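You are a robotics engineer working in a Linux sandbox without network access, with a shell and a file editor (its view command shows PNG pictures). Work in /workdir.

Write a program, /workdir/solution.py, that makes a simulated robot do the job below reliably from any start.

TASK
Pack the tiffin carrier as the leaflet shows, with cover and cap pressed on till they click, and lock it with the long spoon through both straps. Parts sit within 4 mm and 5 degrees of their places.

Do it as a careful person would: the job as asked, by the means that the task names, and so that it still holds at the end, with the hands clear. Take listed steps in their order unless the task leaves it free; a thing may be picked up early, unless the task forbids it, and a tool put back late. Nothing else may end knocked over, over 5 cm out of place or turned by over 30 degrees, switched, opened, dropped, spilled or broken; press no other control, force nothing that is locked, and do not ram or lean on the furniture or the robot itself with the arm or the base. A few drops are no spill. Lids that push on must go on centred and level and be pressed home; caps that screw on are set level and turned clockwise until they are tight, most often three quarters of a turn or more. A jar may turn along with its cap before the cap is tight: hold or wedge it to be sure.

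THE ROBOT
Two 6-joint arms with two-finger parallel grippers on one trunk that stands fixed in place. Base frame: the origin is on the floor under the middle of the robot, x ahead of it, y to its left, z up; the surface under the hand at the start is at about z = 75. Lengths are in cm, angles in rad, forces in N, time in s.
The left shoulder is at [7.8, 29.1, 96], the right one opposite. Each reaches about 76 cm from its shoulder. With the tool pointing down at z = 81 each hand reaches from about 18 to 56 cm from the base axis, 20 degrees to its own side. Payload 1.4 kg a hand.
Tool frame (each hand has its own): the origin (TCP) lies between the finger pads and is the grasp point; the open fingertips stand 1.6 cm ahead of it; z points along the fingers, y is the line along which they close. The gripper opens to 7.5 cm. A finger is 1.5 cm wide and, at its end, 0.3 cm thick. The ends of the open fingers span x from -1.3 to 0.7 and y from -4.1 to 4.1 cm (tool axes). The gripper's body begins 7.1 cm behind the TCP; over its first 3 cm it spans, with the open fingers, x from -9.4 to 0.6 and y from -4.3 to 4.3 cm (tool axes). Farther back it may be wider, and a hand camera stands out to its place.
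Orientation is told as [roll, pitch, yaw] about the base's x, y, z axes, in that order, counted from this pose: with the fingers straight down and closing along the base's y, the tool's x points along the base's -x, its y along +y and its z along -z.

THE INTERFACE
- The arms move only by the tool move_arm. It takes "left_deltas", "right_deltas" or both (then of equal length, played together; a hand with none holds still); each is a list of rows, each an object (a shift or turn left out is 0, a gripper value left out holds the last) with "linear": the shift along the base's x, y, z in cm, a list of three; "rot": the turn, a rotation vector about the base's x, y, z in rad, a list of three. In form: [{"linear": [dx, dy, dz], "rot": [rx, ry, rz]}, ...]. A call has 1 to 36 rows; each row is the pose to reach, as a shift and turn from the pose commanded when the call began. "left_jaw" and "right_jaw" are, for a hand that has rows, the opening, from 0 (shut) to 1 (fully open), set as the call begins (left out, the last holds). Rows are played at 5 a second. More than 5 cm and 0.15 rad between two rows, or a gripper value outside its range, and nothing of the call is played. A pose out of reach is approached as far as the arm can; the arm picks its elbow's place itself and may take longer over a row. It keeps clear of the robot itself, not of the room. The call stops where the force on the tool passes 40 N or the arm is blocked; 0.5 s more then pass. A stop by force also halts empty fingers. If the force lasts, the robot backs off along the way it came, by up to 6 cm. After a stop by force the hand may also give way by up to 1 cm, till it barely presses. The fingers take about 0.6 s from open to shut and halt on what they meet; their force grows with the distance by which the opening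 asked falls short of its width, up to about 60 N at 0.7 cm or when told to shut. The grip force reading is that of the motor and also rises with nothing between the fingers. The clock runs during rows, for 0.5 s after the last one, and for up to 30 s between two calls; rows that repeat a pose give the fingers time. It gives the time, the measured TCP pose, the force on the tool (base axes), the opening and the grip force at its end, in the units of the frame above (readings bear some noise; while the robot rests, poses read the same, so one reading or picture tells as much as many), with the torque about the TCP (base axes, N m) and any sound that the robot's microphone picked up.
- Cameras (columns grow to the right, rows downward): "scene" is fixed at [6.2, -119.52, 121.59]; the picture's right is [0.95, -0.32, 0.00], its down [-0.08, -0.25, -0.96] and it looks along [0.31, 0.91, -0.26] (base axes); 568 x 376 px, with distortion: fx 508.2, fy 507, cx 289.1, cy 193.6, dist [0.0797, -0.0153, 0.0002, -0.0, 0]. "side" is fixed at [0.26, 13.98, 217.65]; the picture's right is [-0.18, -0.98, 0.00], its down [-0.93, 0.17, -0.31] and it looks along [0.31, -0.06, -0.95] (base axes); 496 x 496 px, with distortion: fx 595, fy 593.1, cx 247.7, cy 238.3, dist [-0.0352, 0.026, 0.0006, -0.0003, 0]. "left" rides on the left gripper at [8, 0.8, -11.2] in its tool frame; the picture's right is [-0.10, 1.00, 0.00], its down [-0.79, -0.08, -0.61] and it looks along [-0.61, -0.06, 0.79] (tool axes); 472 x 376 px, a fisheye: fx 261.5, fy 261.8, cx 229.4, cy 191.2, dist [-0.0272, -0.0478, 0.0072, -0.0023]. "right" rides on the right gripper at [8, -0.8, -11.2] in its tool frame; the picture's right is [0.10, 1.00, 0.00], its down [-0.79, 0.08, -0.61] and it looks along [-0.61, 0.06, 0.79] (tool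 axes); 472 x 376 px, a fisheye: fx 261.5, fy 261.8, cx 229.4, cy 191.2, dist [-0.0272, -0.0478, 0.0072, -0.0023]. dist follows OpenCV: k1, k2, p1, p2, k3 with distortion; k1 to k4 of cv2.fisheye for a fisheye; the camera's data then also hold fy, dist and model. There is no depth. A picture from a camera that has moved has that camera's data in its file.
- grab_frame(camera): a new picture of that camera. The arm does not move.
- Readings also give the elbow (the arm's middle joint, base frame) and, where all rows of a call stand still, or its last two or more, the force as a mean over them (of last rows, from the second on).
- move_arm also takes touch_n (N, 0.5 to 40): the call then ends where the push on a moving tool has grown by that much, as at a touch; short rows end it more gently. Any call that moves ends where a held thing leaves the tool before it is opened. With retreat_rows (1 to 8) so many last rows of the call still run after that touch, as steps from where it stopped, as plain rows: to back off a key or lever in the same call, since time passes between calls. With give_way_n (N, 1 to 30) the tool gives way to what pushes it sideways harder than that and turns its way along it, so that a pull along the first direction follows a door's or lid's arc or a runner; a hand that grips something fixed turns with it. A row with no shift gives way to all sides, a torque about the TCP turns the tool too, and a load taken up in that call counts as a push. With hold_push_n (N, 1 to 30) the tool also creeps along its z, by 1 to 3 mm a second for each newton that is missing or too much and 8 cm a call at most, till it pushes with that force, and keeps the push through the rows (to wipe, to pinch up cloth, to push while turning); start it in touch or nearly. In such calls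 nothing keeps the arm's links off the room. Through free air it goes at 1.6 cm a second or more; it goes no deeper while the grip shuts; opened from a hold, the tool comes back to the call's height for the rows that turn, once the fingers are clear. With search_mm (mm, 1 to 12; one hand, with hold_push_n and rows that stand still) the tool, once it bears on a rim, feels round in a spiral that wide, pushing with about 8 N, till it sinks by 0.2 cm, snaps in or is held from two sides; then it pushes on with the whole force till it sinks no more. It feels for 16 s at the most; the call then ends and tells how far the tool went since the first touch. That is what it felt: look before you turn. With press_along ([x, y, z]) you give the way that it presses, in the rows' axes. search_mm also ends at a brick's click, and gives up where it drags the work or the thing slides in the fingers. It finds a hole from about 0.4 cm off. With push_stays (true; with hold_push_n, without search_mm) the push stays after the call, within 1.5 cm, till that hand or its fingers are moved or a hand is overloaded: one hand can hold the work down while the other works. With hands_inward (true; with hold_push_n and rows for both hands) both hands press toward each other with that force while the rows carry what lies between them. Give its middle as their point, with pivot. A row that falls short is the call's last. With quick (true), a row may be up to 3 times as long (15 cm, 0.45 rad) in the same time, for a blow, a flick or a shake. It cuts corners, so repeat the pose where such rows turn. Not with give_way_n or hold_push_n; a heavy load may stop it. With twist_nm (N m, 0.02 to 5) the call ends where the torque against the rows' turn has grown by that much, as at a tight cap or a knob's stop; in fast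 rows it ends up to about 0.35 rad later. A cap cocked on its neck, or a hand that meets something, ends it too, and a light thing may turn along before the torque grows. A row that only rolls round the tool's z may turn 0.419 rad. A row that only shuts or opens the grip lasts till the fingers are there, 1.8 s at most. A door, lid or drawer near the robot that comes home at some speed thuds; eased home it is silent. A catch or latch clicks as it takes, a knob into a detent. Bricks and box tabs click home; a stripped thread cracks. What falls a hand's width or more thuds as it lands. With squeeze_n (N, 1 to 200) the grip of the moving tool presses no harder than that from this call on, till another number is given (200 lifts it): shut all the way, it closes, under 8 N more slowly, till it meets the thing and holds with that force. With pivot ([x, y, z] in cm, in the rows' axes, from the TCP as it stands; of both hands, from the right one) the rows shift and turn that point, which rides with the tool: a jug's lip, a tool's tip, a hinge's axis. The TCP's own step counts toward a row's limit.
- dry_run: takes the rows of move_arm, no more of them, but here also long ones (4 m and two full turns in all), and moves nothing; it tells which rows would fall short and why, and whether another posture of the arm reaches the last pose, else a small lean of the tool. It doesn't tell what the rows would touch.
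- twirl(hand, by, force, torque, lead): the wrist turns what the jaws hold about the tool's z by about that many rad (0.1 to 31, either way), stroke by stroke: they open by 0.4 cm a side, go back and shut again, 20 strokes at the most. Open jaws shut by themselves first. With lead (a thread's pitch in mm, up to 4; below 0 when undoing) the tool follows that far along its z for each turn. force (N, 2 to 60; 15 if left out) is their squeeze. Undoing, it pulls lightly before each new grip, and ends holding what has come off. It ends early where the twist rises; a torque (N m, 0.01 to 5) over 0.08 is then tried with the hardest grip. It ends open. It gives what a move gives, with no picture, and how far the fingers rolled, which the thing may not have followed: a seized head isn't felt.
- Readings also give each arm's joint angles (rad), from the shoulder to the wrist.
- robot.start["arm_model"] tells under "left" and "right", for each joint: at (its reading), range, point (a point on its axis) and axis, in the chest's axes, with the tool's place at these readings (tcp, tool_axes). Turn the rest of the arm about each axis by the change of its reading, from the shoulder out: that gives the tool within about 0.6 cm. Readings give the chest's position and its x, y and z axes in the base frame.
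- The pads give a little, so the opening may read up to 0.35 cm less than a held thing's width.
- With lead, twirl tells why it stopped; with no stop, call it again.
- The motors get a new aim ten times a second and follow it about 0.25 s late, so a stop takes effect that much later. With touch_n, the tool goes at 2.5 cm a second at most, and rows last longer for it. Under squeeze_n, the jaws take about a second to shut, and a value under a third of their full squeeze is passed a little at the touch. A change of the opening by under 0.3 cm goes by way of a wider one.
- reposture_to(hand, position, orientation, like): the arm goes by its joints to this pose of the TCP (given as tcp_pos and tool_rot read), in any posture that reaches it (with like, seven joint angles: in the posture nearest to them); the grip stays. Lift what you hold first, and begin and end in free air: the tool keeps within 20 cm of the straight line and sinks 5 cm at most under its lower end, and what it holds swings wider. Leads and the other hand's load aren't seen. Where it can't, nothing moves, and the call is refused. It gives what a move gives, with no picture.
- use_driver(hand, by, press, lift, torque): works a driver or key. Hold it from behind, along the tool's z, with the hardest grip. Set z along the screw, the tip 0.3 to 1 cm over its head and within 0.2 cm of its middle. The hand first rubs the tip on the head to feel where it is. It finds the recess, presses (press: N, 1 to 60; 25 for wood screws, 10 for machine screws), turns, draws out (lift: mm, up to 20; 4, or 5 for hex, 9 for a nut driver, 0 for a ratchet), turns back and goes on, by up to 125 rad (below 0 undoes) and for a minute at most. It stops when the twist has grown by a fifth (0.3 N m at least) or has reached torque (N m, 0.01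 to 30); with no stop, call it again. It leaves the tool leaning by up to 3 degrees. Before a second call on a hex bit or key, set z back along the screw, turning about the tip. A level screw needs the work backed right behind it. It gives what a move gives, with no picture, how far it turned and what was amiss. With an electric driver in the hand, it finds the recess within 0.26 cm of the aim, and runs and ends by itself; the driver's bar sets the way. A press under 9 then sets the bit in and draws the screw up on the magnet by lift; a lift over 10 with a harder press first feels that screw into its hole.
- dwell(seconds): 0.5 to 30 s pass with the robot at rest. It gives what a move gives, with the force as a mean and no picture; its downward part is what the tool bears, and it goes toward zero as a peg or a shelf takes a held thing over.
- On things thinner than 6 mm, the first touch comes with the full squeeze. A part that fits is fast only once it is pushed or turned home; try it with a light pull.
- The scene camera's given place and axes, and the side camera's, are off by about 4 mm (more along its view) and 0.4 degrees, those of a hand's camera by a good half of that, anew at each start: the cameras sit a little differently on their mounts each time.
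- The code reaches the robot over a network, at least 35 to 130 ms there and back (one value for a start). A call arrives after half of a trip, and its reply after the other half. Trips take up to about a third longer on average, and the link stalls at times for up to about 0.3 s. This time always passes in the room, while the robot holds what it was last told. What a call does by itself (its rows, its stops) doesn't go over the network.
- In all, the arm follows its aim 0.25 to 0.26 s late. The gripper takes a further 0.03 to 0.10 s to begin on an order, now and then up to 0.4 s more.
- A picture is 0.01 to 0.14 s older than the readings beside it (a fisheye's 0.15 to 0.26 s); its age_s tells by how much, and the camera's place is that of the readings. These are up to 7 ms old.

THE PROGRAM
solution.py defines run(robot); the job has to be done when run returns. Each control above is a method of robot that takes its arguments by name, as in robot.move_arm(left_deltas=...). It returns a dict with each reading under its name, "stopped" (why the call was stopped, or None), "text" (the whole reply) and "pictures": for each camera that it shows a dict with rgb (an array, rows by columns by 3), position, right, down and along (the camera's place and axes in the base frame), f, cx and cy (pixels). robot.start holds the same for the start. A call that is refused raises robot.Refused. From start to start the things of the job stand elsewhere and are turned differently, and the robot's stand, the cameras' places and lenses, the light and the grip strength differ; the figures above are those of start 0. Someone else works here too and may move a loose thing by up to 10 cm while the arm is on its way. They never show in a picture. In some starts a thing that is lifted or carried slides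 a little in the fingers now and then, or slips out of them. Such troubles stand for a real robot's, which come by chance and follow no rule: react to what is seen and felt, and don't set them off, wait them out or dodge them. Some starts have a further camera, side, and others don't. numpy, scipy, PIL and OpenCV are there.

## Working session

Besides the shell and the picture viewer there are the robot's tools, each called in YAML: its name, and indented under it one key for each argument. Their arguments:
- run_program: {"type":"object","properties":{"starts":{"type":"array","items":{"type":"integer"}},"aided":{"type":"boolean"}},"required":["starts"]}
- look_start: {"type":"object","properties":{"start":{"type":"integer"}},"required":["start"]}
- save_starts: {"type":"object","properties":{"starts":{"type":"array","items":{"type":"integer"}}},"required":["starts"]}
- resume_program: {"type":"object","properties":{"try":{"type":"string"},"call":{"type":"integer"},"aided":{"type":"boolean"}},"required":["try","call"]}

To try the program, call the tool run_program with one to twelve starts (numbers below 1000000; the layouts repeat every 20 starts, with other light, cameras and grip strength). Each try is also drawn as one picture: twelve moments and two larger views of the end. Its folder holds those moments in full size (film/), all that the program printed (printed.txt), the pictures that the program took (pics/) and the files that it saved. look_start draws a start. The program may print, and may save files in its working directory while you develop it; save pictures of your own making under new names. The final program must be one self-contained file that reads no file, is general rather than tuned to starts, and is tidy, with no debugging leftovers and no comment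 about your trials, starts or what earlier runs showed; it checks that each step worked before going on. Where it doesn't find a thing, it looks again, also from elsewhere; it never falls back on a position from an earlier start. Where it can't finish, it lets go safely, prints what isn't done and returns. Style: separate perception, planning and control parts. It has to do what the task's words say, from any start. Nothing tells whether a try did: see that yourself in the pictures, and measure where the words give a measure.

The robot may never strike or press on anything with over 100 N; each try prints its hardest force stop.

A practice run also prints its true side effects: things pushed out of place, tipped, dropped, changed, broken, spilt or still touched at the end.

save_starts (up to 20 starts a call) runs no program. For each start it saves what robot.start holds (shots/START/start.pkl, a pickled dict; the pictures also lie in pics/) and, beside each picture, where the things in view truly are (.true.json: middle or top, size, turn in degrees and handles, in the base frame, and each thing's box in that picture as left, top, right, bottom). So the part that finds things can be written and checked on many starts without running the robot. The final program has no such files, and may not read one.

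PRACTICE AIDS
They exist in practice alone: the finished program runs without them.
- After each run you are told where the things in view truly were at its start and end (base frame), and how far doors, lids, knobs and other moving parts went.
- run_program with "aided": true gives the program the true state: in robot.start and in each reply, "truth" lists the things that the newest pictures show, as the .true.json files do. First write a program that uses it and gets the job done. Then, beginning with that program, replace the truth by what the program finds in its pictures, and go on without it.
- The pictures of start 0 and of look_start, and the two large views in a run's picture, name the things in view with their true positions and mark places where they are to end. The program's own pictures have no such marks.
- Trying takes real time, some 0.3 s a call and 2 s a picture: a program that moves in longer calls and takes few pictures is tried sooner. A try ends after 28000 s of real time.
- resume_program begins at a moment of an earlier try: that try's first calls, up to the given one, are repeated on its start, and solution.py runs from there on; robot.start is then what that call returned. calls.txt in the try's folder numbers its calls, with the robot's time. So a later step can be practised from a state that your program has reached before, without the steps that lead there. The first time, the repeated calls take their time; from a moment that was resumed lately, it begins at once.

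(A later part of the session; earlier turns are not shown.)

```bash
cd /workdir && cat src/h_grips.py src/i_plan.py
```

```text
# ======================================================================================
# Planning 1: where the parts belong, how they can be gripped, and what room they take.
# ======================================================================================

ORDER = ('dal', 'cover', 'rice', 'bread', 'pot', 'cap', 'lid', 'spoon')
PRESSED = ('cover', 'cap')
SEATS = {'cover': ('dal', (0, 0, 2.3)), 'pot': ('bread', (0, 0, 0.4)), 'cap': ('pot', (0, 0, 1.9)), 'spoon': ('frame', (1.5, 0, sum(SLOT) / 2)),
         **{name: ('frame', (0, 0, 0.4 + level * TIN_HEIGHT)) for level, name in enumerate(EARED)}}
WIDTHS = {'frame': 0.3, 'cover': 2 * KNOB_RADIUS, 'cap': 2 * CAP_RADIUS, 'pot': 2 * POT_RADIUS, 'lid': 0.64,
          'spoon': 2 * BOWL_RADII[1], **{tin: 0.3 for tin in TINS}}
MASSES = {'frame': 0.35, 'dal': 0.21, 'cover': 0.02, 'rice': 0.19, 'bread': 0.1, 'pot': 0.03, 'cap': 0.01, 'lid': 0.08, 'spoon': 0.03}
GRIP_SPARE, RELEASE_SPARE = 2.0, 1.0


def grip_at(point, heading, lean, tip, roll=0.0):
    """The tool's pose with its pads on a point and its fingertips at a height."""
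    R = tool_axes(heading, lean, roll)
    height = tip + 1.6 * np.cos(lean) + 0.7 * abs(np.sin(lean)) + 2 * abs(np.sin(roll))
    return pose(point + R[:, 2] * (height - point[2]) / R[2, 2], R)


@functools.lru_cache(None)
def grips_of(name):
    """Tool poses in the thing's axes, and a cost for how much less sure each grip is."""
    leans, sides, grips = (0.0, 0.15, 0.3, 0.45, 0.6, 0.75), (np.pi / 2, -np.pi / 2), []
    if name in TINS:
        for side, off, way, lean in itertools.product(sides, (-0.35, -0.17, 0, 0.17, 0.35), sides, leans):
            wall = turn(Z * (side + off)) @ (4.62, 0, 3.3)
            grips.append((grip_at(wall, side + off + way, lean, 2.5), abs(off) + 3 * (lean - 0.3) ** 2))
    elif name in ROUND:
        height, tips = {'cover': (1.0, (0.58,)), 'cap': (0.6, (0.22, 0.4)), 'pot': (1.9, (1.2, 1.6))}[name]
        for heading, lean, tip in itertools.product(np.arange(24) * np.pi / 12, leans, tips):
            grips.append((grip_at(Z * height, heading, lean, tip), 4 * (lean - 0.2) ** 2 + 3 * (tip - tips[0])))
    elif name == 'lid':
        grips = [(grip_at(Z * LID_BAR, way, lean, 2.2), 3 * (lean - 0.2) ** 2) for way in sides for lean in leans]
    elif name == 'frame':
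        for x, way, lean in itertools.product((1, -1), sides, leans + (0.9,)):
            grips.append((grip_at(np.array([x * np.mean(STRAP_FACES), 0, 12.8]), way, lean, 11.6), 3 * (lean - 0.3) ** 2))
    else:
        for off, lean, roll, tip in itertools.product((0, 0.3, -0.3, 0.55, -0.55), leans[2:], (0, 0.15, -0.15), (-1.0, -0.4)):
            grips.append((grip_at(BOWL, np.pi + off, lean, tip, roll), 3 * abs(off) + 3 * (lean - 0.45) ** 2 + 6 * abs(roll) + 2 * (tip + 1)))
    return np.array([grip for grip, _ in grips]), np.array([cost for _, cost in grips])


@functools.lru_cache(None)
def cloud_of(name):
    """Points on those parts of a thing that a hand could run into."""
    if name == 'frame':
        heights = np.linspace(0.6, STRAP_TOP, 19)
        return np.vstack([corners((5.65, -5.65), (-0.8, 0.8), heights), ring(PLATE_RADIUS, PLATE, 16)])
    if name == 'spoon':
        return np.vstack([spaced((SPOON_TIP, 0, 0.1), (5, 0, 0.1), 0.8), ring(1, 0, 10) * BOWL_RADII + BOWL])
    if name == 'lid':
        return np.vstack([ring(LID_RADIUS, 0.5, 24), corners((6.2, -6.2), (-1.2, 1.2), (0.7,)),
                          corners((0,), np.linspace(-2.3, 2.3, 6), (2.4, LID_BAR + 0.3))])
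    if name in TINS:
        rolls = corners((-2, -1, 0, 1, 2), (-3.1, -2.4, 2.4, 3.1), (1.7,) if name == 'bread' else ()).reshape(-1, 3)
        return np.vstack([ring(TIN_RADIUS, TIN_HEIGHT, 32), ring(TIN_RADIUS, 1.5, 16), corners((6.2, -6.2), (-1.2, 1.2), TIN_EARS[1:]), rolls])
    if name == 'cover':
        return np.vstack([ring(COVER_RADIUS, COVER_HEIGHT, 24), ring(KNOB_RADIUS, KNOB_TOP, 6)])
    return np.vstack([ring(RADII[name], POT_HEIGHT if name == 'pot' else CAP_HEIGHT, 12), ring(RADII[name], 0.3, 6)])


@functools.lru_cache(None)
def bulk_of(name):
    """A convex solid around a thing."""
    points = cloud_of(name)
    outline = points[ConvexHull(points[:, :2]).vertices][::2 if name != 'spoon' else 1]
    ends = points[np.abs(points[:, 0]) > 5.5]
    zs = (-0.5, 0.3) if name == 'spoon' else (0, points[:, 2].max())
    return Block(np.vstack([np.vstack([outline, ends]) * (1, 1, 0) + Z * z for z in zs]))


def seat_poses(name):
    """The equally good poses of a part in the axes of what it sits on."""
    yaws = np.arange(24) * np.pi / 12 if name in ROUND else (0, np.pi)
    return np.array([upright((0, 0, 0), yaw) @ pose(SEATS[name][1]) for yaw in yaws])


def seat_height(name):
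    """How high over the frame's underside a part belongs."""
    return 0.0 if name == 'frame' else seat_height(SEATS[name][0]) + SEATS[name][1][2]


def gates_of(name):
    """The narrow places on a part's way in: how far before the seat each comes, and the points of the part that meet it."""
    if name == 'spoon':
        return [(x - SPOON_TIP - SEATS[name][1][0], SPOON_TIP * X[None]) for x in (STRAP_FACES[1], -STRAP_FACES[0])]
    if name in EARED:
        ear = (LID_EARS if name == 'lid' else TIN_EARS)[0]
        return [(STRAP_TOP - ear - seat_height(name), corners((5.6, -5.6), (0,), (ear,)))]
    return [({'cover': TIN_HEIGHT, 'pot': RING_TOP, 'cap': POT_HEIGHT}[name] - SEATS[name][1][2], ring(RADII[name], 0, 8))]


def run_up(name):
    """The straight way by which a part comes to its seat, from the seat back to its start, in the part's axes."""
    return X * (gates_of(name)[0][0] + 2.0) if name == 'spoon' else Z * (STRAP_TOP + 1.2 - seat_height(name))


# ======================================================================================
# Planning 2: choosing hands, grips, free spots and routes.
# ======================================================================================

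def gaps(solids, places, points):
    """For each place of a set of convex solids, about how far the nearest of some points is."""
    centre = places[:, :3, 3].mean(0)
    points = points[np.linalg.norm(points - centre, axis=1) < 24 + np.linalg.norm(places[:, :3, 3] - centre, axis=1).max()]
    if not len(points):
        return np.full(len(places), np.inf)
    local = ((points - places[:, None, :3, 3]) @ places[:, :3, :3]).astype(np.float32).transpose(2, 0, 1)
    nearest = [functools.reduce(np.maximum, (a * local[0] + b * local[1] + c * local[2] + d for a, b, c, d in solid.planes.astype(np.float32)))
               for solid in solids]
    return np.min(nearest, (0, 2))


def vertices(solids, places):
    points = np.vstack([solid.points[solid.hull.vertices] for solid in solids])
    return points @ places[:, :3, :3].transpose(0, 2, 1) + places[:, None, :3, 3]


def tightness(gap, least, comfortable):
    """No cost where there is comfortable room, 3 at the least room, endless below that."""
    return np.where(gap > least, 3 * np.square(np.clip((comfortable - gap) / (comfortable - least), 0, 1)), np.inf)


def free_room(name, places, points):
    """How far the nearest of some points would be from a thing at each place."""
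    return np.linalg.norm(places[:, None, :2] - points[:, :2], axis=-1).min(1, initial=50) - RADII[name]


class Transfer:
    """A thing, the hand and grip to take it with, and the pose to bring it to; final if that is its seat."""

    def __init__(self, name, hand, grip, goal, cost, final):
        self.name, self.hand, self.grip, self.goal, self.cost, self.final = name, hand, grip, goal, cost, final


class Planner:
    HOVER = 6.0
    WRIST = Block(corners((-13.2, -1.5), (-3.7, 3.7), (-24, -14)))

    def __init__(self, world):
        self.world = world

    def joints(self, hand, tools):
        """The true joint angles for tool poses in the room."""
        return self.world.kinematics[hand].solve(inverse(self.world.stand(hand)) @ tools)

    def room(self, hand, tools):
        return self.world.kinematics[hand].room(self.joints(hand, tools) - self.world.joint_error(hand))

    def strain(self, hand, tools):
        return tightness(self.room(hand, tools), 0.06, 0.35)

    def obstacles(self, but=()):
        world = self.world
        clouds = [apply(world.pose(name), cloud_of(name)) for name in world.local
                  if name not in BOARDS and name not in but and world.parent[name] not in HANDS]
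        return np.vstack(clouds + [np.zeros((0, 3))])

    def floor_gap(self, points):
        return (points[..., 2] - TABLE - BOARD * (self.world.over_boards(points) > -0.25)).min(-1)

    def far_edge(self, y):
        """Beyond the boards stand other things, which are not mapped."""
        ends = np.array([apply(self.world.pose(board), SHAPES[board].solids[0].points) for board in BOARDS])
        order = np.argsort(ends[:, :, 1].mean(1))
        return np.interp(y, ends[order, :, 1].mean(1), ends[order, :, 0].max(1))

    def trespass(self, points):
        beyond = points[..., 0] - self.far_edge(points[..., 1]) - 1 - 0.4 * np.maximum(points[..., 2] - TABLE - 10, 0)
        return 0.15 * np.square(np.maximum(beyond, 0)).max(-1)

    def crowding(self, tools, opening, points):
        solids = hand_solids(opening)
        body = vertices(solids[4:], tools)
        return (tightness(gaps(solids, tools, points), 0.2, 1.8) + tightness(self.floor_gap(body), 0.8, 3) + self.trespass(body)
                + tightness(self.floor_gap(vertices(solids[:4], tools)), 0.08, 0.15))

    def grips(self, name):
        """The grips to choose from, with their costs by hand; a held thing has only the one."""
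        holder = self.world.parent[name]
        if holder in HANDS:
            return inverse(self.world.local[name])[None], np.array([[0 if hand == holder else np.inf] for hand in HANDS])
        grips, costs = grips_of(name)
        return grips, np.array([costs, costs])

    def effort(self, name, places, way, spare, points=None):
        """The cost, by hand, place and grip, of holding a thing anywhere on a straight way (in its axes) from these places."""
        tools = places[:, None] @ self.grips(name)[0]
        ways = (places[:, :3, :3] @ way)[:, None] + 0 * tools[..., :3, 3]
        _, first, back = np.unique(np.round(tools.reshape(-1, 16), 2) + 0.0, axis=0, return_index=True, return_inverse=True)
        shape, tools, ways = tools.shape[:2], tools.reshape(-1, 4, 4)[first], ways.reshape(-1, 3)[first]

        def at(share, chosen=slice(None)):
            moved = tools[chosen].copy()
            moved[:, :3, 3] += share * ways[chosen]
            return moved
        costs = np.array([np.maximum(self.strain(hand, at(0)), self.strain(hand, at(1))) for hand in HANDS])
        useful = np.isfinite(costs).any(0)
        if points is not None and useful.any():
            shares = np.linspace(0, 1, int(np.linalg.norm(way) / 2.5) + 2)
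            costs[:, useful] += np.max([self.crowding(at(share, useful), WIDTHS[name] + spare, points) for share in shares], 0)
        return costs[:, back.ravel()].reshape((2,) + shape)

    def picking(self, name, points):
        """The cost, by hand and grip, of taking a thing up from where it is."""
        costs = self.grips(name)[1]
        if self.world.parent[name] in HANDS:
            return costs
        return costs + self.effort(name, self.world.pose(name)[None], Z * self.HOVER, GRIP_SPARE, points)[:, 0]

    def seating(self, name, points):
        seats = self.world.pose(SEATS[name][0]) @ seat_poses(name)
        return seats, self.effort(name, seats, run_up(name), RELEASE_SPARE, points)

    def _best(self, name, costs, goals, final=False):
        hand, goal, grip = np.unravel_index(np.argmin(costs), costs.shape)
        cost = float(costs[hand, goal, grip])
        return Transfer(name, HANDS[hand], self.grips(name)[0][grip], goals[goal], cost, final) if np.isfinite(cost) else None

    def to_seat(self, name):
        """The best way to take a part straight to its seat, or None."""
        points = self.obstacles(but=[name])
        seats, costs = self.seating(name, points)
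        return self._best(name, costs + self.picking(name, points)[:, None], seats, final=True)

    def to_any(self, name, goals, extra):
        """The best way to put a thing down at one of some goals, each with a cost of its own, or None."""
        if not len(goals):
            return None
        points = self.obstacles(but=[name])
        costs = self.picking(name, points)[:, None] + extra[:, None]
        rough = (costs + self.effort(name, goals, Z * self.HOVER, RELEASE_SPARE)).min((0, 2))
        chosen = np.argsort(rough)[:16]
        return self._best(name, costs[:, chosen] + self.effort(name, goals[chosen], Z * self.HOVER, RELEASE_SPARE, points), goals[chosen])

    def to_spot(self, name, onward=None, shunned=None):
        """The best way to put a thing down on a free spot from which it is easy to go on; onward is that cost by hand and grip."""
        places = self.spots(name, 3.0)
        others = self.obstacles(but=[name])
        if shunned is not None:
            others = np.vstack([others, ring(PLATE_RADIUS + 2, 0, 16) + shunned, shunned])
        crowded = tightness(free_room(name, places, others), 1.5, 5.0)
        places, crowded = places[np.isfinite(crowded)], crowded[np.isfinite(crowded)]
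        yaws = np.arange(0, 2 * np.pi, np.pi / 2 if name in ROUND else np.pi / 6)
        goals = np.array([upright(place, yaw) for place in places for yaw in yaws]).reshape(-1, 4, 4)
        tools = goals[:, None] @ grips_of(name)[0]
        again = np.array([self.strain(hand, tools) for hand in HANDS]) + grips_of(name)[1] + (0 if onward is None else onward[:, None])
        way = np.linalg.norm(goals[:, :3, 3] - self.world.pose(name)[:3, 3], axis=1)
        return self.to_any(name, goals, again.min((0, 2)) + np.repeat(crowded, len(yaws)) + 0.02 * way)

    def toward_seat(self, name):
        """The next transfer for a part: to its seat, or else to a spot from which that is easier."""
        direct = self.to_seat(name)
        if self.world.parent[name] in HANDS or name == 'spoon' or (direct and direct.cost < 4):
            return direct
        relay = self.to_spot(name, self.seating(name, self.obstacles(but=[name]))[1].min(1))
        if relay and (direct is None or relay.cost + 2 < direct.cost):
            return relay
        return direct or self.clear_around(name)

    def clear_around(self, name):
        """Takes the nearest loose part away from a thing that can't be gripped."""
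        place = self.world.pose(name)[:3, 3]
        near = sorted((np.linalg.norm(self.world.pose(other)[:3, 3] - place), other) for other in self.loose() if other not in (name, 'spoon'))
        return next(filter(None, (self.to_spot(other, shunned=place) for distance, other in near if distance < 16)), None)

    def loose(self):
        return [name for name in ORDER if self.world.parent[name] is None]

    def spots(self, name, step):
        """Places where a thing would stand level, on the table or on a board."""
        world = self.world
        boards = np.vstack([apply(world.pose(board), SHAPES[board].solids[0].points) for board in BOARDS])
        low, high = boards.min(0), boards.max(0)
        places = corners(np.arange(low[0] + 2.5, high[0], step), np.arange(low[1] + 4, high[1] - 4, step), (TABLE,))
        inside, radius = world.over_boards(places), RADII[name] + 0.8
        places[:, 2] += BOARD * (inside > 0)
        return places[(np.abs(inside) > radius) & (places[:, 0] < self.far_edge(places[:, 1]) - radius - 1)]

    def station_costs(self, stations):
        """For poses of the frame: how hard it is to bring every part there."""
        total, middle = np.zeros(len(stations)), upright((36, 0, TABLE), np.pi / 2)
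        for name in self.loose():
            grips, grip_costs = grips_of(name)
            seats = pose(Z * (seat_height(name) - SEATS[name][1][2])) @ seat_poses(name)[::3 if name in ROUND else 1]
            tools = (middle @ seats)[:, None] @ grips
            fitting = self.crowding(tools.reshape(-1, 4, 4), WIDTHS[name] + RELEASE_SPARE, apply(middle, cloud_of('frame'))).reshape(tools.shape[:2])
            picking = np.minimum(self.picking(name, self.obstacles(but=[name, 'frame'])), grip_costs + (25 if name == 'spoon' else 5))
            easiest = np.full(len(stations), 40.0)
            for hand, costs in zip(HANDS, picking[:, None] + fitting):
                best = np.argsort(costs.ravel())[:150]
                seat, grip = np.unravel_index(best, costs.shape)
                ends = [stations[:, None] @ (seats[seat] @ pose(share * run_up(name)) @ grips[grip]) for share in (0, 1)]
                easiest = np.minimum(easiest, (costs.ravel()[best] + np.maximum(*(self.strain(hand, end) for end in ends))).min(1))
            total += easiest
        return total

    def toward_station(self):
        """The next transfer that gets the frame to a good place to work at; None once it stands at one."""
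        world, places = self.world, self.spots('frame', 2.0)
        rooms = {name: free_room('frame', places, apply(world.pose(name), cloud_of(name))) for name in self.loose()}
        crowded = sum(np.minimum(tightness(room, 2.0, 4.5), np.inf if name == 'spoon' else 3.0) for name, room in rooms.items())
        places, rooms, crowded = places[crowded < 7], {name: room[crowded < 7] for name, room in rooms.items()}, crowded[crowded < 7]
        yaws = np.arange(8) * np.pi / 8
        stations = np.array([upright(place, yaw) for place in places for yaw in yaws] + [world.pose('frame')])
        *costs, staying = self.station_costs(stations)
        way = np.linalg.norm(stations[:-1, :3, 3] - stations[-1, :3, 3], axis=1)
        costs = costs + np.repeat(crowded + 1.5 * (places[:, 2] > TABLE), len(yaws)) + 0.05 * way
        move = self.to_any('frame', np.concatenate([stations[:-1], stations[:-1] @ upright((0, 0, 0), np.pi)]), np.tile(costs, 2))
        if world.parent['frame'] is None and tilt_of(stations[-1]) < 0.03 and (move is None or staying < move.cost + 2):
            return None
        spot = move and np.argmin(np.linalg.norm(places - move.goal[:3, 3], axis=1))
        for name, room in rooms.items():
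            if move and room[spot] < 2.0 and world.parent['frame'] is None:
                return self.to_spot(name, shunned=places[spot])
        return move

    def arm_points(self, hand):
        """Points on a hand, on what it holds and on its forearm."""
        world = self.world
        tool, joints, _ = world.kinematics[hand].chain(world.true_joints(hand))
        links = [spaced(a, b, 3) + side for a, b in zip(joints[2:4], joints[3:5]) for side in 4 * np.vstack([np.eye(3), -np.eye(3)])]
        held = [apply(world.pose(name), cloud_of(name)) for name in world.children(hand)]
        return np.vstack([vertices(hand_solids(world.postures[hand].opening), world.pose(hand)[None])[0], *links, *held])

    def clearance(self, hand, tools, opening, points):
        """The least room, at each pose, around a hand and what it holds."""
        solids = hand_solids(opening)
        unrolled = np.array([tool @ upright((-4.4, 0, 0), -roll) @ pose(4.4 * X) for tool, roll in zip(tools, self.joints(hand, tools)[:, 5])])
        room = [gaps(solids, tools, points), gaps([self.WRIST], unrolled, points), self.floor_gap(vertices(solids, tools))]
        for name in self.world.children(hand):
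            places = tools @ self.world.local[name]
            room += [gaps([bulk_of(name)], places, points), self.floor_gap(vertices([bulk_of(name)], places))]
        return np.min(room, 0)

    def route(self, hand, target, opening):
        """Tool poses from here to a target: up, round the arm's foot and down, as low as the things allow."""
        start, foot = self.world.pose(hand), self.world.kinematics[hand].base
        points = np.vstack([self.obstacles(), self.arm_points(other_hand(hand))])
        (a0, r0, z0, yaw0, tilt0), (a1, r1, z1, yaw1, tilt1) = polar(start, foot), polar(target, foot)
        retilt, best, least = turn_of(tilt0.T @ tilt1), None, np.inf
        ends = np.minimum(self.clearance(hand, np.array([start, target]), opening, points), 1.0)
        rise = 0.25 if self.world.children(hand) else 0.05
        options = {(max(h, z0), min(r, r0), max(h, z1), min(r, r1)) for h in (0, 85, 88, 91, 94, 97, 100) for r in (99, 44, 36, 28)}
        for cost, (h0, near0, h1, near1) in sorted((rise * (o[0] + o[2]) - 0.05 * (o[1] + o[3]), o) for o in options):
            if cost >= least:
                break
            keys = np.array([[a0, r0, z0, 0], [a0, near0, h0, 0], [a1, near1, h1, 1], [a1, r1, z1, 1]])
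            steps = rounded(keys, (40, 1, 1, 1 + 12 * abs(yaw1 - yaw0) + 20 * np.linalg.norm(retilt)))
            tools = np.array([pose((foot[0] + r * np.cos(a), foot[1] + r * np.sin(a), z),
                                   turn(Z * (a + yaw0 + s * (yaw1 - yaw0))) @ tilt0 @ turn(s * retilt)) for a, r, z, s in steps])
            room = self.room(hand, tools)
            if room.min() < min(0.03, room[0] - 0.01, room[-1] - 0.01):
                continue
            along = np.linspace(0, 1, len(tools))
            gap = self.clearance(hand, tools, opening, points)
            wanted = np.minimum(ends[0] + 0.25 * along * len(tools), ends[1] + 0.25 * along[::-1] * len(tools))
            if (gap < np.minimum(wanted, 1.0) - 0.3).any():
                continue
            cost += 0.6 * np.square(np.maximum(np.minimum(wanted, 3.0) - gap, 0)).sum()
            cost += self.trespass(vertices(hand_solids(opening)[4:], tools)).mean()
            if cost < least:
                best, least = tools, cost
        return best

    def viewpoints(self, hand, point, distance, count=1, across=0 * X, shunned=np.zeros((0, 3))):
        """Tool poses, from different sides, from which the camera sees a point clear of the fingers, if possible across a direction."""
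        world, foot = self.world, self.world.kinematics[hand].base
        outward = np.arctan2(*(point - foot)[1::-1])
        tools, costs = [], []
        for yaw, lean, farther in itertools.product(np.linspace(-1.5, 1.5, 11), (0.1, 0.3, 0.5, 0.7), (0, 5, 10, 16)):
            R = tool_axes(outward + yaw, lean)
            tools.append(pose(point - R @ (world.mounts[hand][:3, 3] + (distance + farther) * unit(np.array([-0.27, 0, 1]))), R))
            level = np.linalg.norm(across) * 3 * (0.7 - lean)
            costs.append(0.2 * abs(yaw) + 0.2 * farther + lean + level + 4 * (turn(Z * (outward + yaw))[:, 0] @ across) ** 2)
        tools, chosen = np.array(tools), []
        points = np.vstack([self.obstacles(), self.arm_points(other_hand(hand)), shunned])
        costs = costs + self.strain(hand, tools) + tightness(self.clearance(hand, tools, world.postures[hand].opening, points), 2, 4)
        costs += 0.2 * np.maximum(24 - np.linalg.norm(tools[:, :2, 3] - foot[:2], axis=1), 0)
        while len(chosen) < count and np.isfinite(costs.min()):
            chosen.append(tools[np.argmin(costs)])
            costs[np.abs(tools[:, :3, 1] @ chosen[-1][:3, 1]) > 0.8] = np.inf
        return chosen


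def other_hand(hand):
    return HANDS[hand == HANDS[0]]


def polar(tool, foot):
    """Bearing, distance and height from the arm's foot, the heading beyond that bearing, and the tilt that is left."""
    x, y = tool[:2, 3] - foot[:2]
    bearing, heading = np.arctan2(y, x), np.arctan2(-tool[0, 1], tool[1, 1])
    return bearing, np.hypot(x, y), tool[2, 3], wrap(heading - bearing), turn(-Z * heading) @ tool[:3, :3]


def rounded(keys, scales):
    """Steps of about a centimetre through key points, with the corners rounded."""
    lengths = np.append(0, np.cumsum(np.linalg.norm(np.diff(keys, axis=0) * scales, axis=1) + 1e-6))
    at = np.linspace(0, lengths[-1], int(lengths[-1]) + 3)
    steps = np.stack([np.interp(at, lengths, column) for column in keys.T], -1)
    for _ in range(3):
        steps[1:-1] = (steps[:-2] + steps[1:-1] + steps[2:]) / 3
    return steps
```

```bash
cd /workdir && cat src/f_world.py src/g_find.py
```

```text
# ======================================================================================
# Perception 3: one Kalman filter for the arms' hidden errors and the poses of all things.
# ======================================================================================

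HANDS = ('left', 'right')


def spread_of(shift, rise, tilt, yaw):
    return np.diag(np.square([shift, shift, rise, tilt, tilt, yaw]))


class Posture:
    """What an arm reads at one moment, and the side from which each joint came."""

    def __init__(self, joints, side, opening, load=0.0):
        self.joints, self.side, self.opening, self.load = np.array(joints), np.array(side), opening, load


class View:
    """A hand camera's picture with the postures of both arms."""

    def __init__(self, picture, postures):
        self.picture, self.hand, self.postures = picture, picture.camera, postures


class World:
    """Poses are kept in the axes of a parent: the room (None), a hand or another thing."""
    OFFSET, SAG, PLAY, DRIFT, MOUNT, BASE = (slice(6 * i, 6 * i + 6) for i in range(6))
    ERRORS = np.array([[0, 0, 0, 0, 0, 0], [0, 0.8, 1.0, 1.8, 4, 0], [-2.6, -1.0, -0.6, -0.4, -1.4, -0.4],
                       [0, 0, 0, 0, 0, 0], [0, 0, 0, -3, 0, 0], [0, 0, 0, 0, -15, 0]]).ravel() * 1e-3
    DOUBTS = np.array([[10, 10, 10, 35, 30, 42], [0, 0.7, 0.8, 2.5, 2.5, 2.5], [0.5, 0.5, 0.5, 0.6, 0.6, 0.6],
                       [0.8, 0.8, 1, 1.3, 1.3, 1.3], [170, 170, 200, 4, 4, 4], [1100, 800, 500, 5, 7, 0]]).ravel() * 1e-3
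    FLOOR = spread_of(0.025, 0.04, 0.005, 0.004)

    def __init__(self, kinematics, mounts, postures):
        self.kinematics, self.mounts, self.postures = kinematics, mounts, dict(postures)
        self.errors = {hand: self.ERRORS.copy() for hand in HANDS}
        self.index = {hand: slice(36 * i, 36 * i + 36) for i, hand in enumerate(HANDS)}
        self.index.update({name: slice(72 + 6 * i, 78 + 6 * i) for i, name in enumerate(SHAPES)})
        self.spread = np.diag(np.concatenate([self.DOUBTS, self.DOUBTS, np.zeros(6 * len(SHAPES))]) ** 2)
        self.local, self.parent = {}, {}
        for hand in HANDS:
            ahead = pose(kinematics[hand].base + (32, 0, -11), TOOL_DOWN)
            self.postures[hand] = Posture(kinematics[hand].solve(ahead), np.zeros(6), 0)
            self.tell(None, hand, ahead, (0.4, 0.4, 0.4, 1, 1, 1))
        self.postures = dict(postures)

    def copy(self):
        other = copy.copy(self)
        other.postures = dict(self.postures)
        other.errors = {hand: errors.copy() for hand, errors in self.errors.items()}
        other.spread, other.local, other.parent = self.spread.copy(), dict(self.local), dict(self.parent)
        return other

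    def adopt(self, other):
        self.__dict__.update(other.__dict__)

    def assume(self, postures):
        """The arms are now in these postures; the unexplained part of their errors fades with the way gone."""
        for hand, posture in postures.items():
            way = np.linalg.norm(posture.joints - self.postures[hand].joints)
            kept = np.exp(-way / 0.4 - (0.08 if way > 1e-4 else 0))
            drift = np.arange(len(self.spread))[self.index[hand]][self.DRIFT]
            self.errors[hand][self.DRIFT] *= kept
            self.spread[drift] *= kept
            self.spread[:, drift] *= kept
            self.spread[drift, drift] += (1 - kept ** 2) * self.DOUBTS[self.DRIFT] ** 2
            self.postures[hand] = posture

    def _causes(self, hand, posture):
        torques = self.kinematics[hand].weight_torques(posture.joints, posture.load)
        return np.hstack([np.eye(6), np.diag(torques), np.diag(posture.side), np.eye(6)])

    def joint_error(self, hand, posture=None):
        return self._causes(hand, posture or self.postures[hand]) @ self.errors[hand][:24]

    def true_joints(self, hand):
        return self.postures[hand].joints + self.joint_error(hand)

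    def mount(self, hand):
        return twisted(self.mounts[hand], self.errors[hand][self.MOUNT])

    def stand(self, hand):
        """Carries poses from the axes of the arm's own model into the room."""
        foot = pose(self.kinematics[hand].base)
        return twisted(foot, self.errors[hand][self.BASE]) @ inverse(foot)

    def pose(self, name):
        """The pose in the room of a thing or a hand."""
        if name is None:
            return np.eye(4)
        if name in HANDS:
            return self.stand(name) @ self.kinematics[name].tool(self.true_joints(name))
        return self.pose(self.parent[name]) @ self.local[name]

    def camera(self, hand):
        return self.pose(hand) @ self.mount(hand)

    def _slope(self, name):
        """How the twist of a pose follows from the filter's unknowns."""
        if name in self.local:
            slope = adjoint(inverse(self.local[name])) @ self._slope(self.parent[name])
            slope[:, self.index[name]] += np.eye(6)
            return slope
        slope = np.zeros((6, len(self.spread)))
        if name is not None:
            arm, joints, own = self.kinematics[name], self.true_joints(name), slope[:, self.index[name]]
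            own[:, :24] = arm.jacobian(joints) @ self._causes(name, self.postures[name])
            own[:, self.BASE] = adjoint(inverse(arm.tool(joints)) @ pose(arm.base))
        return slope

    def _between(self, base, name):
        relative = inverse(self.pose(base)) @ self.pose(name)
        return relative, self._slope(name) - adjoint(inverse(relative)) @ self._slope(base)

    def between(self, base, name):
        """A thing's pose in the axes of another, with its covariance."""
        relative, slope = self._between(base, name)
        return relative, slope @ self.spread @ slope.T

    def _from_camera(self, hand, name):
        relative, slope = self._between(hand, name)
        relative = inverse(self.mount(hand)) @ relative
        slope[:, self.index[hand]][:, self.MOUNT] -= adjoint(inverse(relative))
        return relative, slope

    def put(self, name, local, spread, parent=None):
        """Starts a thing afresh."""
        index = self.index[name]
        self.spread[index] = self.spread[:, index] = 0
        self.spread[index, index] = spread
        self.local[name], self.parent[name] = local, parent

    def turn_about(self, name, yaw):
        """Turns a thing's estimate about its own upright axis."""
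        change, index = upright((0, 0, 0), yaw), self.index[name]
        lever = adjoint(inverse(change))
        self.local[name] = self.local[name] @ change
        self.spread[index] = lever @ self.spread[index]
        self.spread[:, index] = self.spread[:, index] @ lever.T

    def over_boards(self, points):
        """How far inside the nearest board's edge each point is."""
        inside = np.full(np.shape(points)[:-1], -np.inf)
        for board in BOARDS:
            if board in self.local:
                off = np.abs(apply(inverse(self.local[board]), points)[..., :2]) - BOARD_HALF
                inside = np.maximum(inside, -np.linalg.norm(np.maximum(off, 0), axis=-1) - np.minimum(off.max(-1), 0))
        return inside

    def rest_height(self, name, place):
        """The height at which a round thing stands level here; None where it may lean on a board's edge."""
        inside = self.over_boards(place[:3, 3])
        return TABLE + BOARD if inside > 1.0 else TABLE if inside < -RADII[name] - 0.7 else None

    def settle(self, name):
        """Takes in that a thing stands level on the table or a board, unless it plainly does not."""
        place, spread = self.between(None, name)
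        height = TABLE + SPOON_REST if name == 'spoon' else TABLE if name in BOARDS else self.rest_height(name, place)
        if height is None and name == 'frame':
            height = TABLE
        if height is not None and abs(height - place[2, 3]) < 0.1 + 3 * np.sqrt(spread[2, 2]) and tilt_of(place) < 0.15:
            self.tell(None, name, upright((*place[:2, 3], height), yaw_of(place)), (9, 9, 0.03, 0.003, 0.003, 9))

    def children(self, name):
        return [child for child, parent in self.parent.items() if parent == name]

    def attach(self, name, parent):
        """From now on the thing rides with this parent."""
        relative, slope = self._between(parent, name)
        change = np.eye(len(self.spread))
        change[self.index[name]] = slope
        self.spread = change @ self.spread @ change.T
        self.local[name], self.parent[name] = relative, parent

    def shake(self, name, size):
        """The thing may have slid or rocked by about this many cm, in the fingers or on what it stands on."""
        if self.parent[name] in HANDS:
            lever = adjoint(inverse(self.local[name]))
            spread = lever @ spread_of(size, size, size / 4, size / 4) @ lever.T
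        else:
            spread = spread_of(size, size / 3, size / 12, size / 5)
        self.spread[self.index[name], self.index[name]] += spread

    def _correct(self, slope, pull, shrink):
        cross = self.spread @ slope.T
        step = cross @ pull
        self.spread -= cross @ shrink @ cross.T
        self.spread = (self.spread + self.spread.T) / 2
        for hand in HANDS:
            self.errors[hand] += step[self.index[hand]]
        for name in self.local:
            self.local[name] = twisted(self.local[name], step[self.index[name]])

    def tell(self, base, name, relative, doubts):
        """Takes in that a thing has this pose in the axes of another, each twist component within its doubt."""
        expected, slope = self._between(base, name)
        shrink = np.linalg.inv(slope @ self.spread @ slope.T + np.diag(np.square(doubts)))
        self._correct(slope, shrink @ twist_between(expected, relative), shrink)

    def hider(self, hand, but=None):
        """Tells which points, in the camera's axes, lie behind a gripper or a thing."""
        camera = self.camera(hand)
        blockers = [(Shape([], hand_solids(self.postures[h].opening)[:7 if h == hand else None]), self.pose(h)) for h in HANDS]
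        blockers += [(SHAPES[name], self.pose(name)) for name in self.local if name != but and name not in BOARDS]

        def hidden(points):
            behind = np.zeros(len(points), bool)
            for shape, place in blockers:
                seen_from = inverse(place) @ camera
                behind |= shape.hides(apply(seen_from, points), seen_from[:3, 3], margin=0.2)
            return behind
        return hidden

    def fit(self, view, name):
        """Fits a thing where the filter expects it; None if too little of it would be in sight."""
        expected, slope = self._from_camera(view.hand, name)
        margin = -250 if name in BOARDS else -70
        if expected[2, 3] < 0 or not view.picture.holds(view.picture.project(expected[:3, 3]), margin):
            return None
        spread = slope @ self.spread @ slope.T + self.FLOOR
        hidden = self.hider(view.hand, name)
        fit = fit_shape(view.picture, SHAPES[name], expected, spread, hidden)
        if fit is None or fit.count < 20:
            return None
        off = twist_between(expected, fit.relative)
        fit.surprise = float(off @ np.linalg.solve(spread, off))
        fit.likeness = view.picture.likeness(SHAPES[name], fit.relative, hidden)
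        return fit

    def accept(self, view, name, fit):
        expected, slope = self._from_camera(view.hand, name)
        spread = slope @ self.spread @ slope.T + self.FLOOR
        pull = np.linalg.solve(spread, twist_between(expected, fit.relative))
        self._correct(slope, pull, np.linalg.solve(np.eye(6) + fit.information @ spread, fit.information))


# ======================================================================================
# Perception 4: searching whole pictures for a thing, and testing each lead in all views.
# ======================================================================================

class Layer:
    """A picture laid onto a level plane, with its edges as complex numbers of doubled direction."""

    def __init__(self, picture, camera, z, step, nearer=0.0):
        self.picture, self.step = picture, step
        self.places = np.stack(np.meshgrid(np.arange(14, 74, step), camera[1, 3] + np.arange(-42, 42, step), [z], indexing='ij'), -1)[:, :, 0]
        self.rays = self.places - camera[:3, 3]
        pixels = picture.project((self.rays - nearer * unit(self.rays * (1, 1, 0))) @ camera[:3, :3])
        self.seen = picture.holds(pixels) & (np.linalg.norm(self.rays, axis=-1) < -3.2 * self.rays[..., 2])
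        self.rgb = np.maximum(picture.sample(pixels, picture.smooth), 0)

    def edges(self, blur):
        log = np.log(self.rgb + 25)
        slope = cv2.Sobel(log, -1, 0, 1, scale=0.25) + 1j * cv2.Sobel(log, -1, 1, 0, scale=0.25)
        doubled = (slope * slope).mean(-1)
        field = doubled / (np.abs(doubled) + 0.05 ** 2) * self.seen
        return (cv2.GaussianBlur(field.real, (0, 0), blur) + 1j * cv2.GaussianBlur(field.imag, (0, 0), blur)).astype(np.complex64)

    def colour(self, patch):
        return (patch.likeness(self.picture.tones(self.rgb)) * self.seen).astype(np.float32)

    def uprights(self):
        """Edges that run toward the point under the camera, as those of upright things do."""
        across = -np.exp(-2j * np.arctan2(self.rays[..., 1], self.rays[..., 0]))
        return cv2.dilate((self.edges(0.7) * across).real.astype(np.float32), np.ones((3, 3)))


def gathered(field, offsets, factors):
    """At each place, the mean of the field at some offsets (in cells) from it."""
    offsets = np.rint(offsets[:, :2]).astype(int)
    pad = np.abs(offsets).max()
    padded, (rows, columns) = np.pad(field, pad), field.shape
    total = sum(f * padded[i:i + rows, j:j + columns] for (i, j), f in zip(offsets + pad, factors))
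    return total.real / len(offsets)


def leads_in(picture, camera, name, floor, allowed):
    """The two likeliest poses of a thing at allowed places, in the camera's axes, each with a score."""
    shape, step = SHAPES[name], 0.6 if name in BOARDS else 0.3
    points, normals = shape.sketch
    layer = Layer(picture, camera, floor + points[0, 2], step)
    edges = layer.edges(1.3 if name in BOARDS else 0.7)
    patches = [patch for patch in shape.patches if patch.normals[0, 2] > 0.5]
    colours = [Layer(picture, camera, floor + patch.points[0, 2], step).colour(patch) for patch in patches]

    def score_at(yaw):
        R = turn(Z * yaw).T / step
        factors = np.exp(-2j * (np.arctan2(normals[:, 1], normals[:, 0]) + yaw)).astype(np.complex64)
        score = np.maximum(gathered(edges, points @ R, factors), 0)
        for patch, colour in zip(patches, colours):
            score *= gathered(colour, patch.points @ R, itertools.repeat(1))
        return score

    if name == 'frame':
        plate, yaws = cv2.dilate(score_at(0), np.ones((3, 3))), np.arange(0, np.pi, 0.1)
        straps = np.mean([Layer(picture, camera, TABLE + z, step).uprights() for z in np.arange(2, 14, 2.2)], 0)
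        offsets = [turn(Z * yaw)[:, 0] * np.mean(STRAP_FACES) / step for yaw in yaws]
        scores = [plate * np.minimum(gathered(straps, o[None], [1]), gathered(straps, -o[None], [1])) for o in offsets]
    else:
        yaws = np.arange(0, np.pi if name in BOARDS else 2 * np.pi if name == 'spoon' else 0.01, 0.07)
        scores = [score_at(yaw) for yaw in yaws]
    best, headings, leads = np.max(scores, 0) * allowed(layer.places), np.argmax(scores, 0), []
    if name in TINS:
        best *= 0.4 + cv2.blur(Layer(picture, camera, floor + 1.2, step, TIN_RADIUS).colour(shape.patches[-1]), (3, 3))
    for _ in range(2):
        cell = np.unravel_index(np.argmax(best), best.shape)
        place = layer.places[cell]
        leads.append((float(best[cell]), inverse(camera) @ upright((place[0], place[1], floor), yaws[headings[cell]])))
        best[np.linalg.norm(layer.places - place, axis=-1) < (15 if name in BOARDS else 3)] = 0
    return leads


GOOD = 0.55


def agreement(fit):
    """From 0 to 1: how well a fit's edges agree with the picture and its pose with what was expected."""
    return 0.0 if fit is None else fit.share() * min(1.0, 25 / (fit.surprise + 1e-9))


def quality(fit):
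    """The same, counting the colours too."""
    return 0.0 if fit is None else agreement(fit) * min(1.0, fit.likeness / 0.4)


class Finder:
    MOST_LEADS = 10

    def __init__(self, world):
        self.world = world

    def find(self, name, views, near=None, floor=None):
        """Searches the views for a thing, if need be only around a place or at a height; tells whether it was found."""
        world, leads = self.world.copy(), []
        if floor is None:
            floor = TABLE + (0 if name in BOARDS else SPOON_REST if name == 'spoon' else BOARD / 2)
        for view in views:
            world.assume(view.postures)
            found = leads_in(view.picture, world.camera(view.hand), name, floor, lambda places: self._allowed(name, places, near))
            leads += [(score, view, relative) for score, relative in found if score > 0.02]
        leads.sort(key=lambda lead: -lead[0])
        best, most, explained = None, 0.15, []
        for score, view, relative in leads[:self.MOST_LEADS]:
            if sum(self._same(trial, name, view, relative) for trial in explained) >= 2:
                continue
            trial = world.copy()
            evidence = self._test(trial, name, view, relative, views)
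            if evidence > 0.5:
                explained.append(trial)
            if evidence > most:
                best, most = trial, evidence
        if best is not None:
            best.settle(name)
            best.assume(self.world.postures)
            self.world.adopt(best)
        return best is not None

    def _allowed(self, name, places, near):
        world = self.world
        allowed = np.ones(places.shape[:-1], bool)
        for other in world.local:
            if (other in BOARDS) == (name in BOARDS) and other not in ('spoon', name) and world.parent[other] is None and near is None:
                allowed &= np.linalg.norm(places[..., :2] - world.pose(other)[:2, 3], axis=-1) > RADII.get(other, 15)
        if near is not None:
            return allowed & (np.linalg.norm(places[..., :2] - near[:2], axis=-1) < 20)
        return allowed & (world.over_boards(places) > 0) if name == 'spoon' else allowed

    @staticmethod
    def _same(trial, name, view, relative):
        trial.assume(view.postures)
        return np.linalg.norm((trial.camera(view.hand) @ relative - trial.pose(name))[:2, 3]) < 3.5

    def _test(self, trial, name, view, relative, views):
        """Takes a lead for true and sums up how much the views speak for or against it."""
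        trial.assume(view.postures)
        place = trial.camera(view.hand) @ relative
        trial.put(name, place, self._doubt(trial, name, place))
        trial.tell(view.hand, name, inverse(trial.pose(view.hand)) @ place, (0.9, 0.9, 1.5, 1, 1, 0.15))
        if name in EARED or name == 'frame':
            self._turn_to_ears(trial, name, view)
        evidence = 0.0
        for other in sorted(views, key=lambda v: np.linalg.norm(v.picture.given[:3, 3] - place[:3, 3]) * (v is not view)):
            trial.assume(other.postures)
            fit = trial.fit(other, name)
            if quality(fit) > GOOD:
                trial.accept(other, name, fit)
            elif other is view:
                return 0.0
            if fit is not None:
                evidence += (quality(fit) - 0.48) * min(1.0, fit.scan.weight.sum() / 40)
        return evidence

    @staticmethod
    def _doubt(world, name, place):
        if name in BOARDS:
            return spread_of(10, 0.02, 0.001, 1)
        if name == 'spoon':
            return spread_of(10, 0.05, 0.005, 1)
        return spread_of(10, 0.5, 0.2 if world.rest_height(name, place) is None else 0.02, 0.001 if name in ROUND else 1)

    @staticmethod
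    def _turn_to_ears(trial, name, view):
        fit = trial.fit(view, name)
        if fit is None:
            return
        hidden, spread = trial.hider(view.hand, name), spread_of(0.1, 0.1, 0.015, 0.12)
        fits = [fit_shape(view.picture, SHAPES[name], fit.relative @ upright((0, 0, 0), yaw), spread, hidden)
                for yaw in np.arange(12) * np.pi / 12]
        best = max(filter(None, fits), key=lambda f: f.share() + f.share(EARS), default=fit)
        trial.turn_about(name, yaw_of(inverse(trial.pose(name)) @ trial.camera(view.hand) @ best.relative))
```

```bash
cd /workdir && tail -50 runs/019_start23/calls.log | cut -c1-220; ls runs/019_start23 runs/019_start23/ck; cat runs/019_start23/printed.txt | cut -c1-400; cat tmp/show.py tmp/zoom.py
```

```text
142 move l 4 {'left_jaw': 0.0} [34.85, 38.93, 80.52] [0.7, 0.3, 3.2] 0.29 
143 move l 11  [35.15, 39.1, 83.24] [-0.2, -0.2, -2.3] 0.29 
144 look l  bread 0.87/219/1 board2 0.91/36/1
   held [ 0.01  0.03 -0.01  0.01  0.    0.02]
[ck 144]
145 move l 24  [37.92, 34.17, 97.35] [-0.3, 0.9, -1.0] 0.29 
146 move l 24  [40.95, 18.95, 97.54] [-0.4, 1.0, -1.9] 0.29 
147 move l 24  [37.3, 2.97, 96.55] [-0.1, -0.4, -0.8] 0.29 
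148 look l  bread 0.89/219/0 frame 0.86/99/2 board1 0.89/25/0 cap 0.97/73/1 dal 0.62/52/2 rice 0.74/90/3
       bread [ 0.02  0.05  8.04 -1.03 -0.15 -0.07] sd [0.06 0.06 0.06 0.65 0.62 0.69] 
149 move l 13  [37.22, 3.04, 94.45] [0.9, 0.1, -1.0] 0.29 
150 look l  bread 0.88/219/0 frame 0.83/104/1 board1 0.94/30/1 cap 0.97/73/1 dal 0.70/56/0 rice 0.66/91/0
       bread [-0.09 -0.01  5.88 -0.93  0.66 -0.2 ] sd [0.05 0.05 0.05 0.5  0.47 0.52] 
151 move l 11  [37.33, 2.96, 92.99] [1.2, -1.7, -1.4] 0.29 
152 look l  bread 0.88/218/0 frame 0.92/81/1 board1 0.94/29/1 cap 0.97/73/1 dal 0.70/68/0 rice 0.63/84/0
       bread [-0.05  0.16  4.49  0.29  0.29  0.37] sd [0.04 0.04 0.04 0.43 0.4  0.47] 
153 move l 6  [37.31, 2.95, 92.89] [1.2, -1.3, -1.8] 0.29 
154 move l 6  [37.24, 3.05, 92.48] [-0.6, 1.4, -2.4] 0.29 
155 move l 6  [37.26, 2.93, 92.69] [-0.4, 0.6, -1.6] 0.29 
156 look l  bread 0.87/218/0 frame 0.91/76/1 board1 0.94/32/0 cap 0.96/73/1 dal 0.71/68/1 rice 0.64/83/0
       bread [ 0.01  0.05  4.21 -0.05  0.47 -0.33] sd [0.04 0.03 0.04 0.38 0.36 0.41] 
157 move l 6  [37.36, 2.96, 92.94] [0.1, 0.3, 0.3] 0.29 
158 look l  bread 0.88/218/0 frame 0.93/82/1 board1 0.94/30/0 cap 0.97/73/2 dal 0.72/68/0 rice 0.59/84/0
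       bread [-0.03  0.18  4.48  0.67  0.12  1.04] sd [0.03 0.03 0.04 0.35 0.32 0.37] 
159 move l 6  [37.15, 3.04, 92.79] [-0.6, 1.0, -1.7] 0.29 
160 move l 6  [37.33, 2.99, 92.86] [0.0, -0.7, -1.5] 0.29 
161 look l  bread 0.87/218/0 frame 0.92/80/1 board1 0.94/32/0 cap 0.97/73/1 dal 0.71/69/1 rice 0.66/86/0
       bread [-0.03  0.19  4.42  1.14  0.76 -1.32] sd [0.03 0.03 0.04 0.32 0.3  0.34] 
162 move l 12  [37.16, 2.81, 91.57] [0.6, -0.5, -1.3] 0.29 
163 look l  bread 0.88/167/0 frame 0.84/75/1 board1 0.92/34/1 cap 0.97/73/1 dal 0.73/71/0 rice 0.72/80/1
       bread [ 0.08  0.01  3.09  0.09 -0.17 -0.16] sd [0.04 0.04 0.04 0.55 0.56 0.55] 
164 move l 12  [37.13, 2.85, 89.26] [-0.3, 0.9, -0.6] 0.29 
165 look l  bread 0.88/144/0 frame 0.88/132/3 board1 0.93/27/1 cap 0.96/73/1 dal 0.68/81/1 rice 0.69/75/0
       bread [ 0.06 -0.04  0.84  0.47 -0.75 -0.12] sd [0.05 0.05 0.05 0.6  0.61 0.59] 
166 move l 9  [37.13, 2.97, 88.39] [0.1, 0.1, 1.6] 0.29 
167 look l  bread 0.88/158/0 frame 0.89/116/1 board1 0.93/26/1 cap 0.96/73/1 dal 0.72/79/0 rice 0.88/72/1
       bread [-0.12 -0.02 -0.04  0.57  0.52  0.26] sd [0.04 0.04 0.05 0.58 0.59 0.54] 
168 move l 4 {'left_jaw': 0.17333333333333334} [37.14, 2.96, 88.34] [-0.8, 0.6, 0.8] 1.28 
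169 look l  bread 0.91/163/0 frame 0.93/108/0 board1 0.92/25/1 cap 0.97/73/1 dal 0.69/79/0 rice 0.77/73/1
170 move l 21  [37.37, 2.91, 96.82] [-0.1, 0.0, -1.3] 1.28 
171 look l  bread 0.74/196/2 frame 0.85/135/7 board1 0.96/59/0 lid 0.91/59/0 cap 0.96/73/0 dal 0.67/41/1 rice 0.68/57/2 spoon 0.85/51/2
== seated bread [0.12 0.06 8.39] 0.006 [-0.1  0.1  8.4]
[ck 171]
== pick pot right 12.0 final
172 move l 25  [23.78, 46.62, 103.35] [0.3, 0.3, 0.7] 1.28 
173 move r 28 {'right_jaw': 0.7466666666666666} [59.66, -18.38, 86.32] [-2.2, -0.4, -0.3] 5.6 
174 look r  pot 0.67/85/5
175 move r 9  [60.47, -18.52, 84.56] [-4.1, 1.4, 6.8] 5.6 
176 look r  pot** 0.58/85/10
!! TROUBLE the pot is not where it was
runs/019_start23:
calls.log
calls.txt
ck
dbg
film
film.png
pics
printed.txt
solution.py

runs/019_start23/ck:
021.pkl
031.pkl
059.pkl
072.pkl
093.pkl
105.pkl
130.pkl
144.pkl
171.pkl
trouble the pot is not where it was
from dev import *
run=sys.argv[1]; ims=[]; k=float(os.environ.get('K',1.3)); cols=int(os.environ.get('C',3))
fs=sorted(glob.glob(f'/workdir/runs/{run}/dbg/*.pkl'))
if len(sys.argv)>2: fs=[f for f in fs if int(f[-7:-4]) in map(int,sys.argv[2:])]
for f in fs:
    h,data,fits,poses,C,things,po=pickle.load(open(f,'rb')); pic=Picture(h,data)
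    im=cv2.resize(np.clip(pic.raw*1.15,0,255).astype(np.uint8),None,fx=k,fy=k,interpolation=cv2.INTER_CUBIC)
    if not os.environ.get('RAW'):
      for n,(rel,pts,hits) in fits.items():
        for p,hh in zip(pic.project(apply(rel,pts)),hits): cv2.circle(im,tuple(int(v) for v in np.rint(((p+.5)*k-.5)*8)),6,(0,255,0) if hh>0.5 else (255,0,0),-1,cv2.LINE_AA,3)
    ims.append(label(im[::-1,::-1],f[-7:-4]+' '+h))
grid(ims,min(cols,len(ims)))
from dev import *
ims=[]; size=int(os.environ.get('S',620))
for a in sys.argv[1:]:
    run,n,name=a.split(':'); h,data,fits,poses,C,things,po=pickle.load(open(f'/workdir/runs/{run}/dbg/%03d.pkl'%int(n),'rb')); pic=Picture(h,data)
    names=name.split(','); px={m:pic.project(apply(fits[m][0],fits[m][1])) for m in names if m in fits}
    A=px[names[0]] if names[0] in px else pic.project(apply(inverse(C)@poses[names[0]],cloud_of(names[0])))
    c=(A.min(0)+A.max(0))/2; r=(A.max(0)-A.min(0)).max()/2*float(os.environ.get('Z',1))+8; k=size/2/r
    M=np.array([[-k,0,size/2+k*c[0]],[0,-k,size/2+k*c[1]]])
    im=cv2.warpAffine((np.clip(pic.raw/255*1.1,0,1)**0.8*255).astype(np.uint8),M,(size,size),flags=cv2.INTER_CUBIC)
    if not os.environ.get('RAW'):
      for m in px:
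        for p,hh in zip(px[m]@M[:,:2].T+M[:,2],fits[m][2]): cv2.circle(im,tuple(int(v) for v in np.rint(p*8)),9,(0,255,0) if hh>0.5 else (255,0,0),-1,cv2.LINE_AA,3)
    ims.append(label(im,a))
grid(ims,min(len(ims),int(os.environ.get('C',3))))
```

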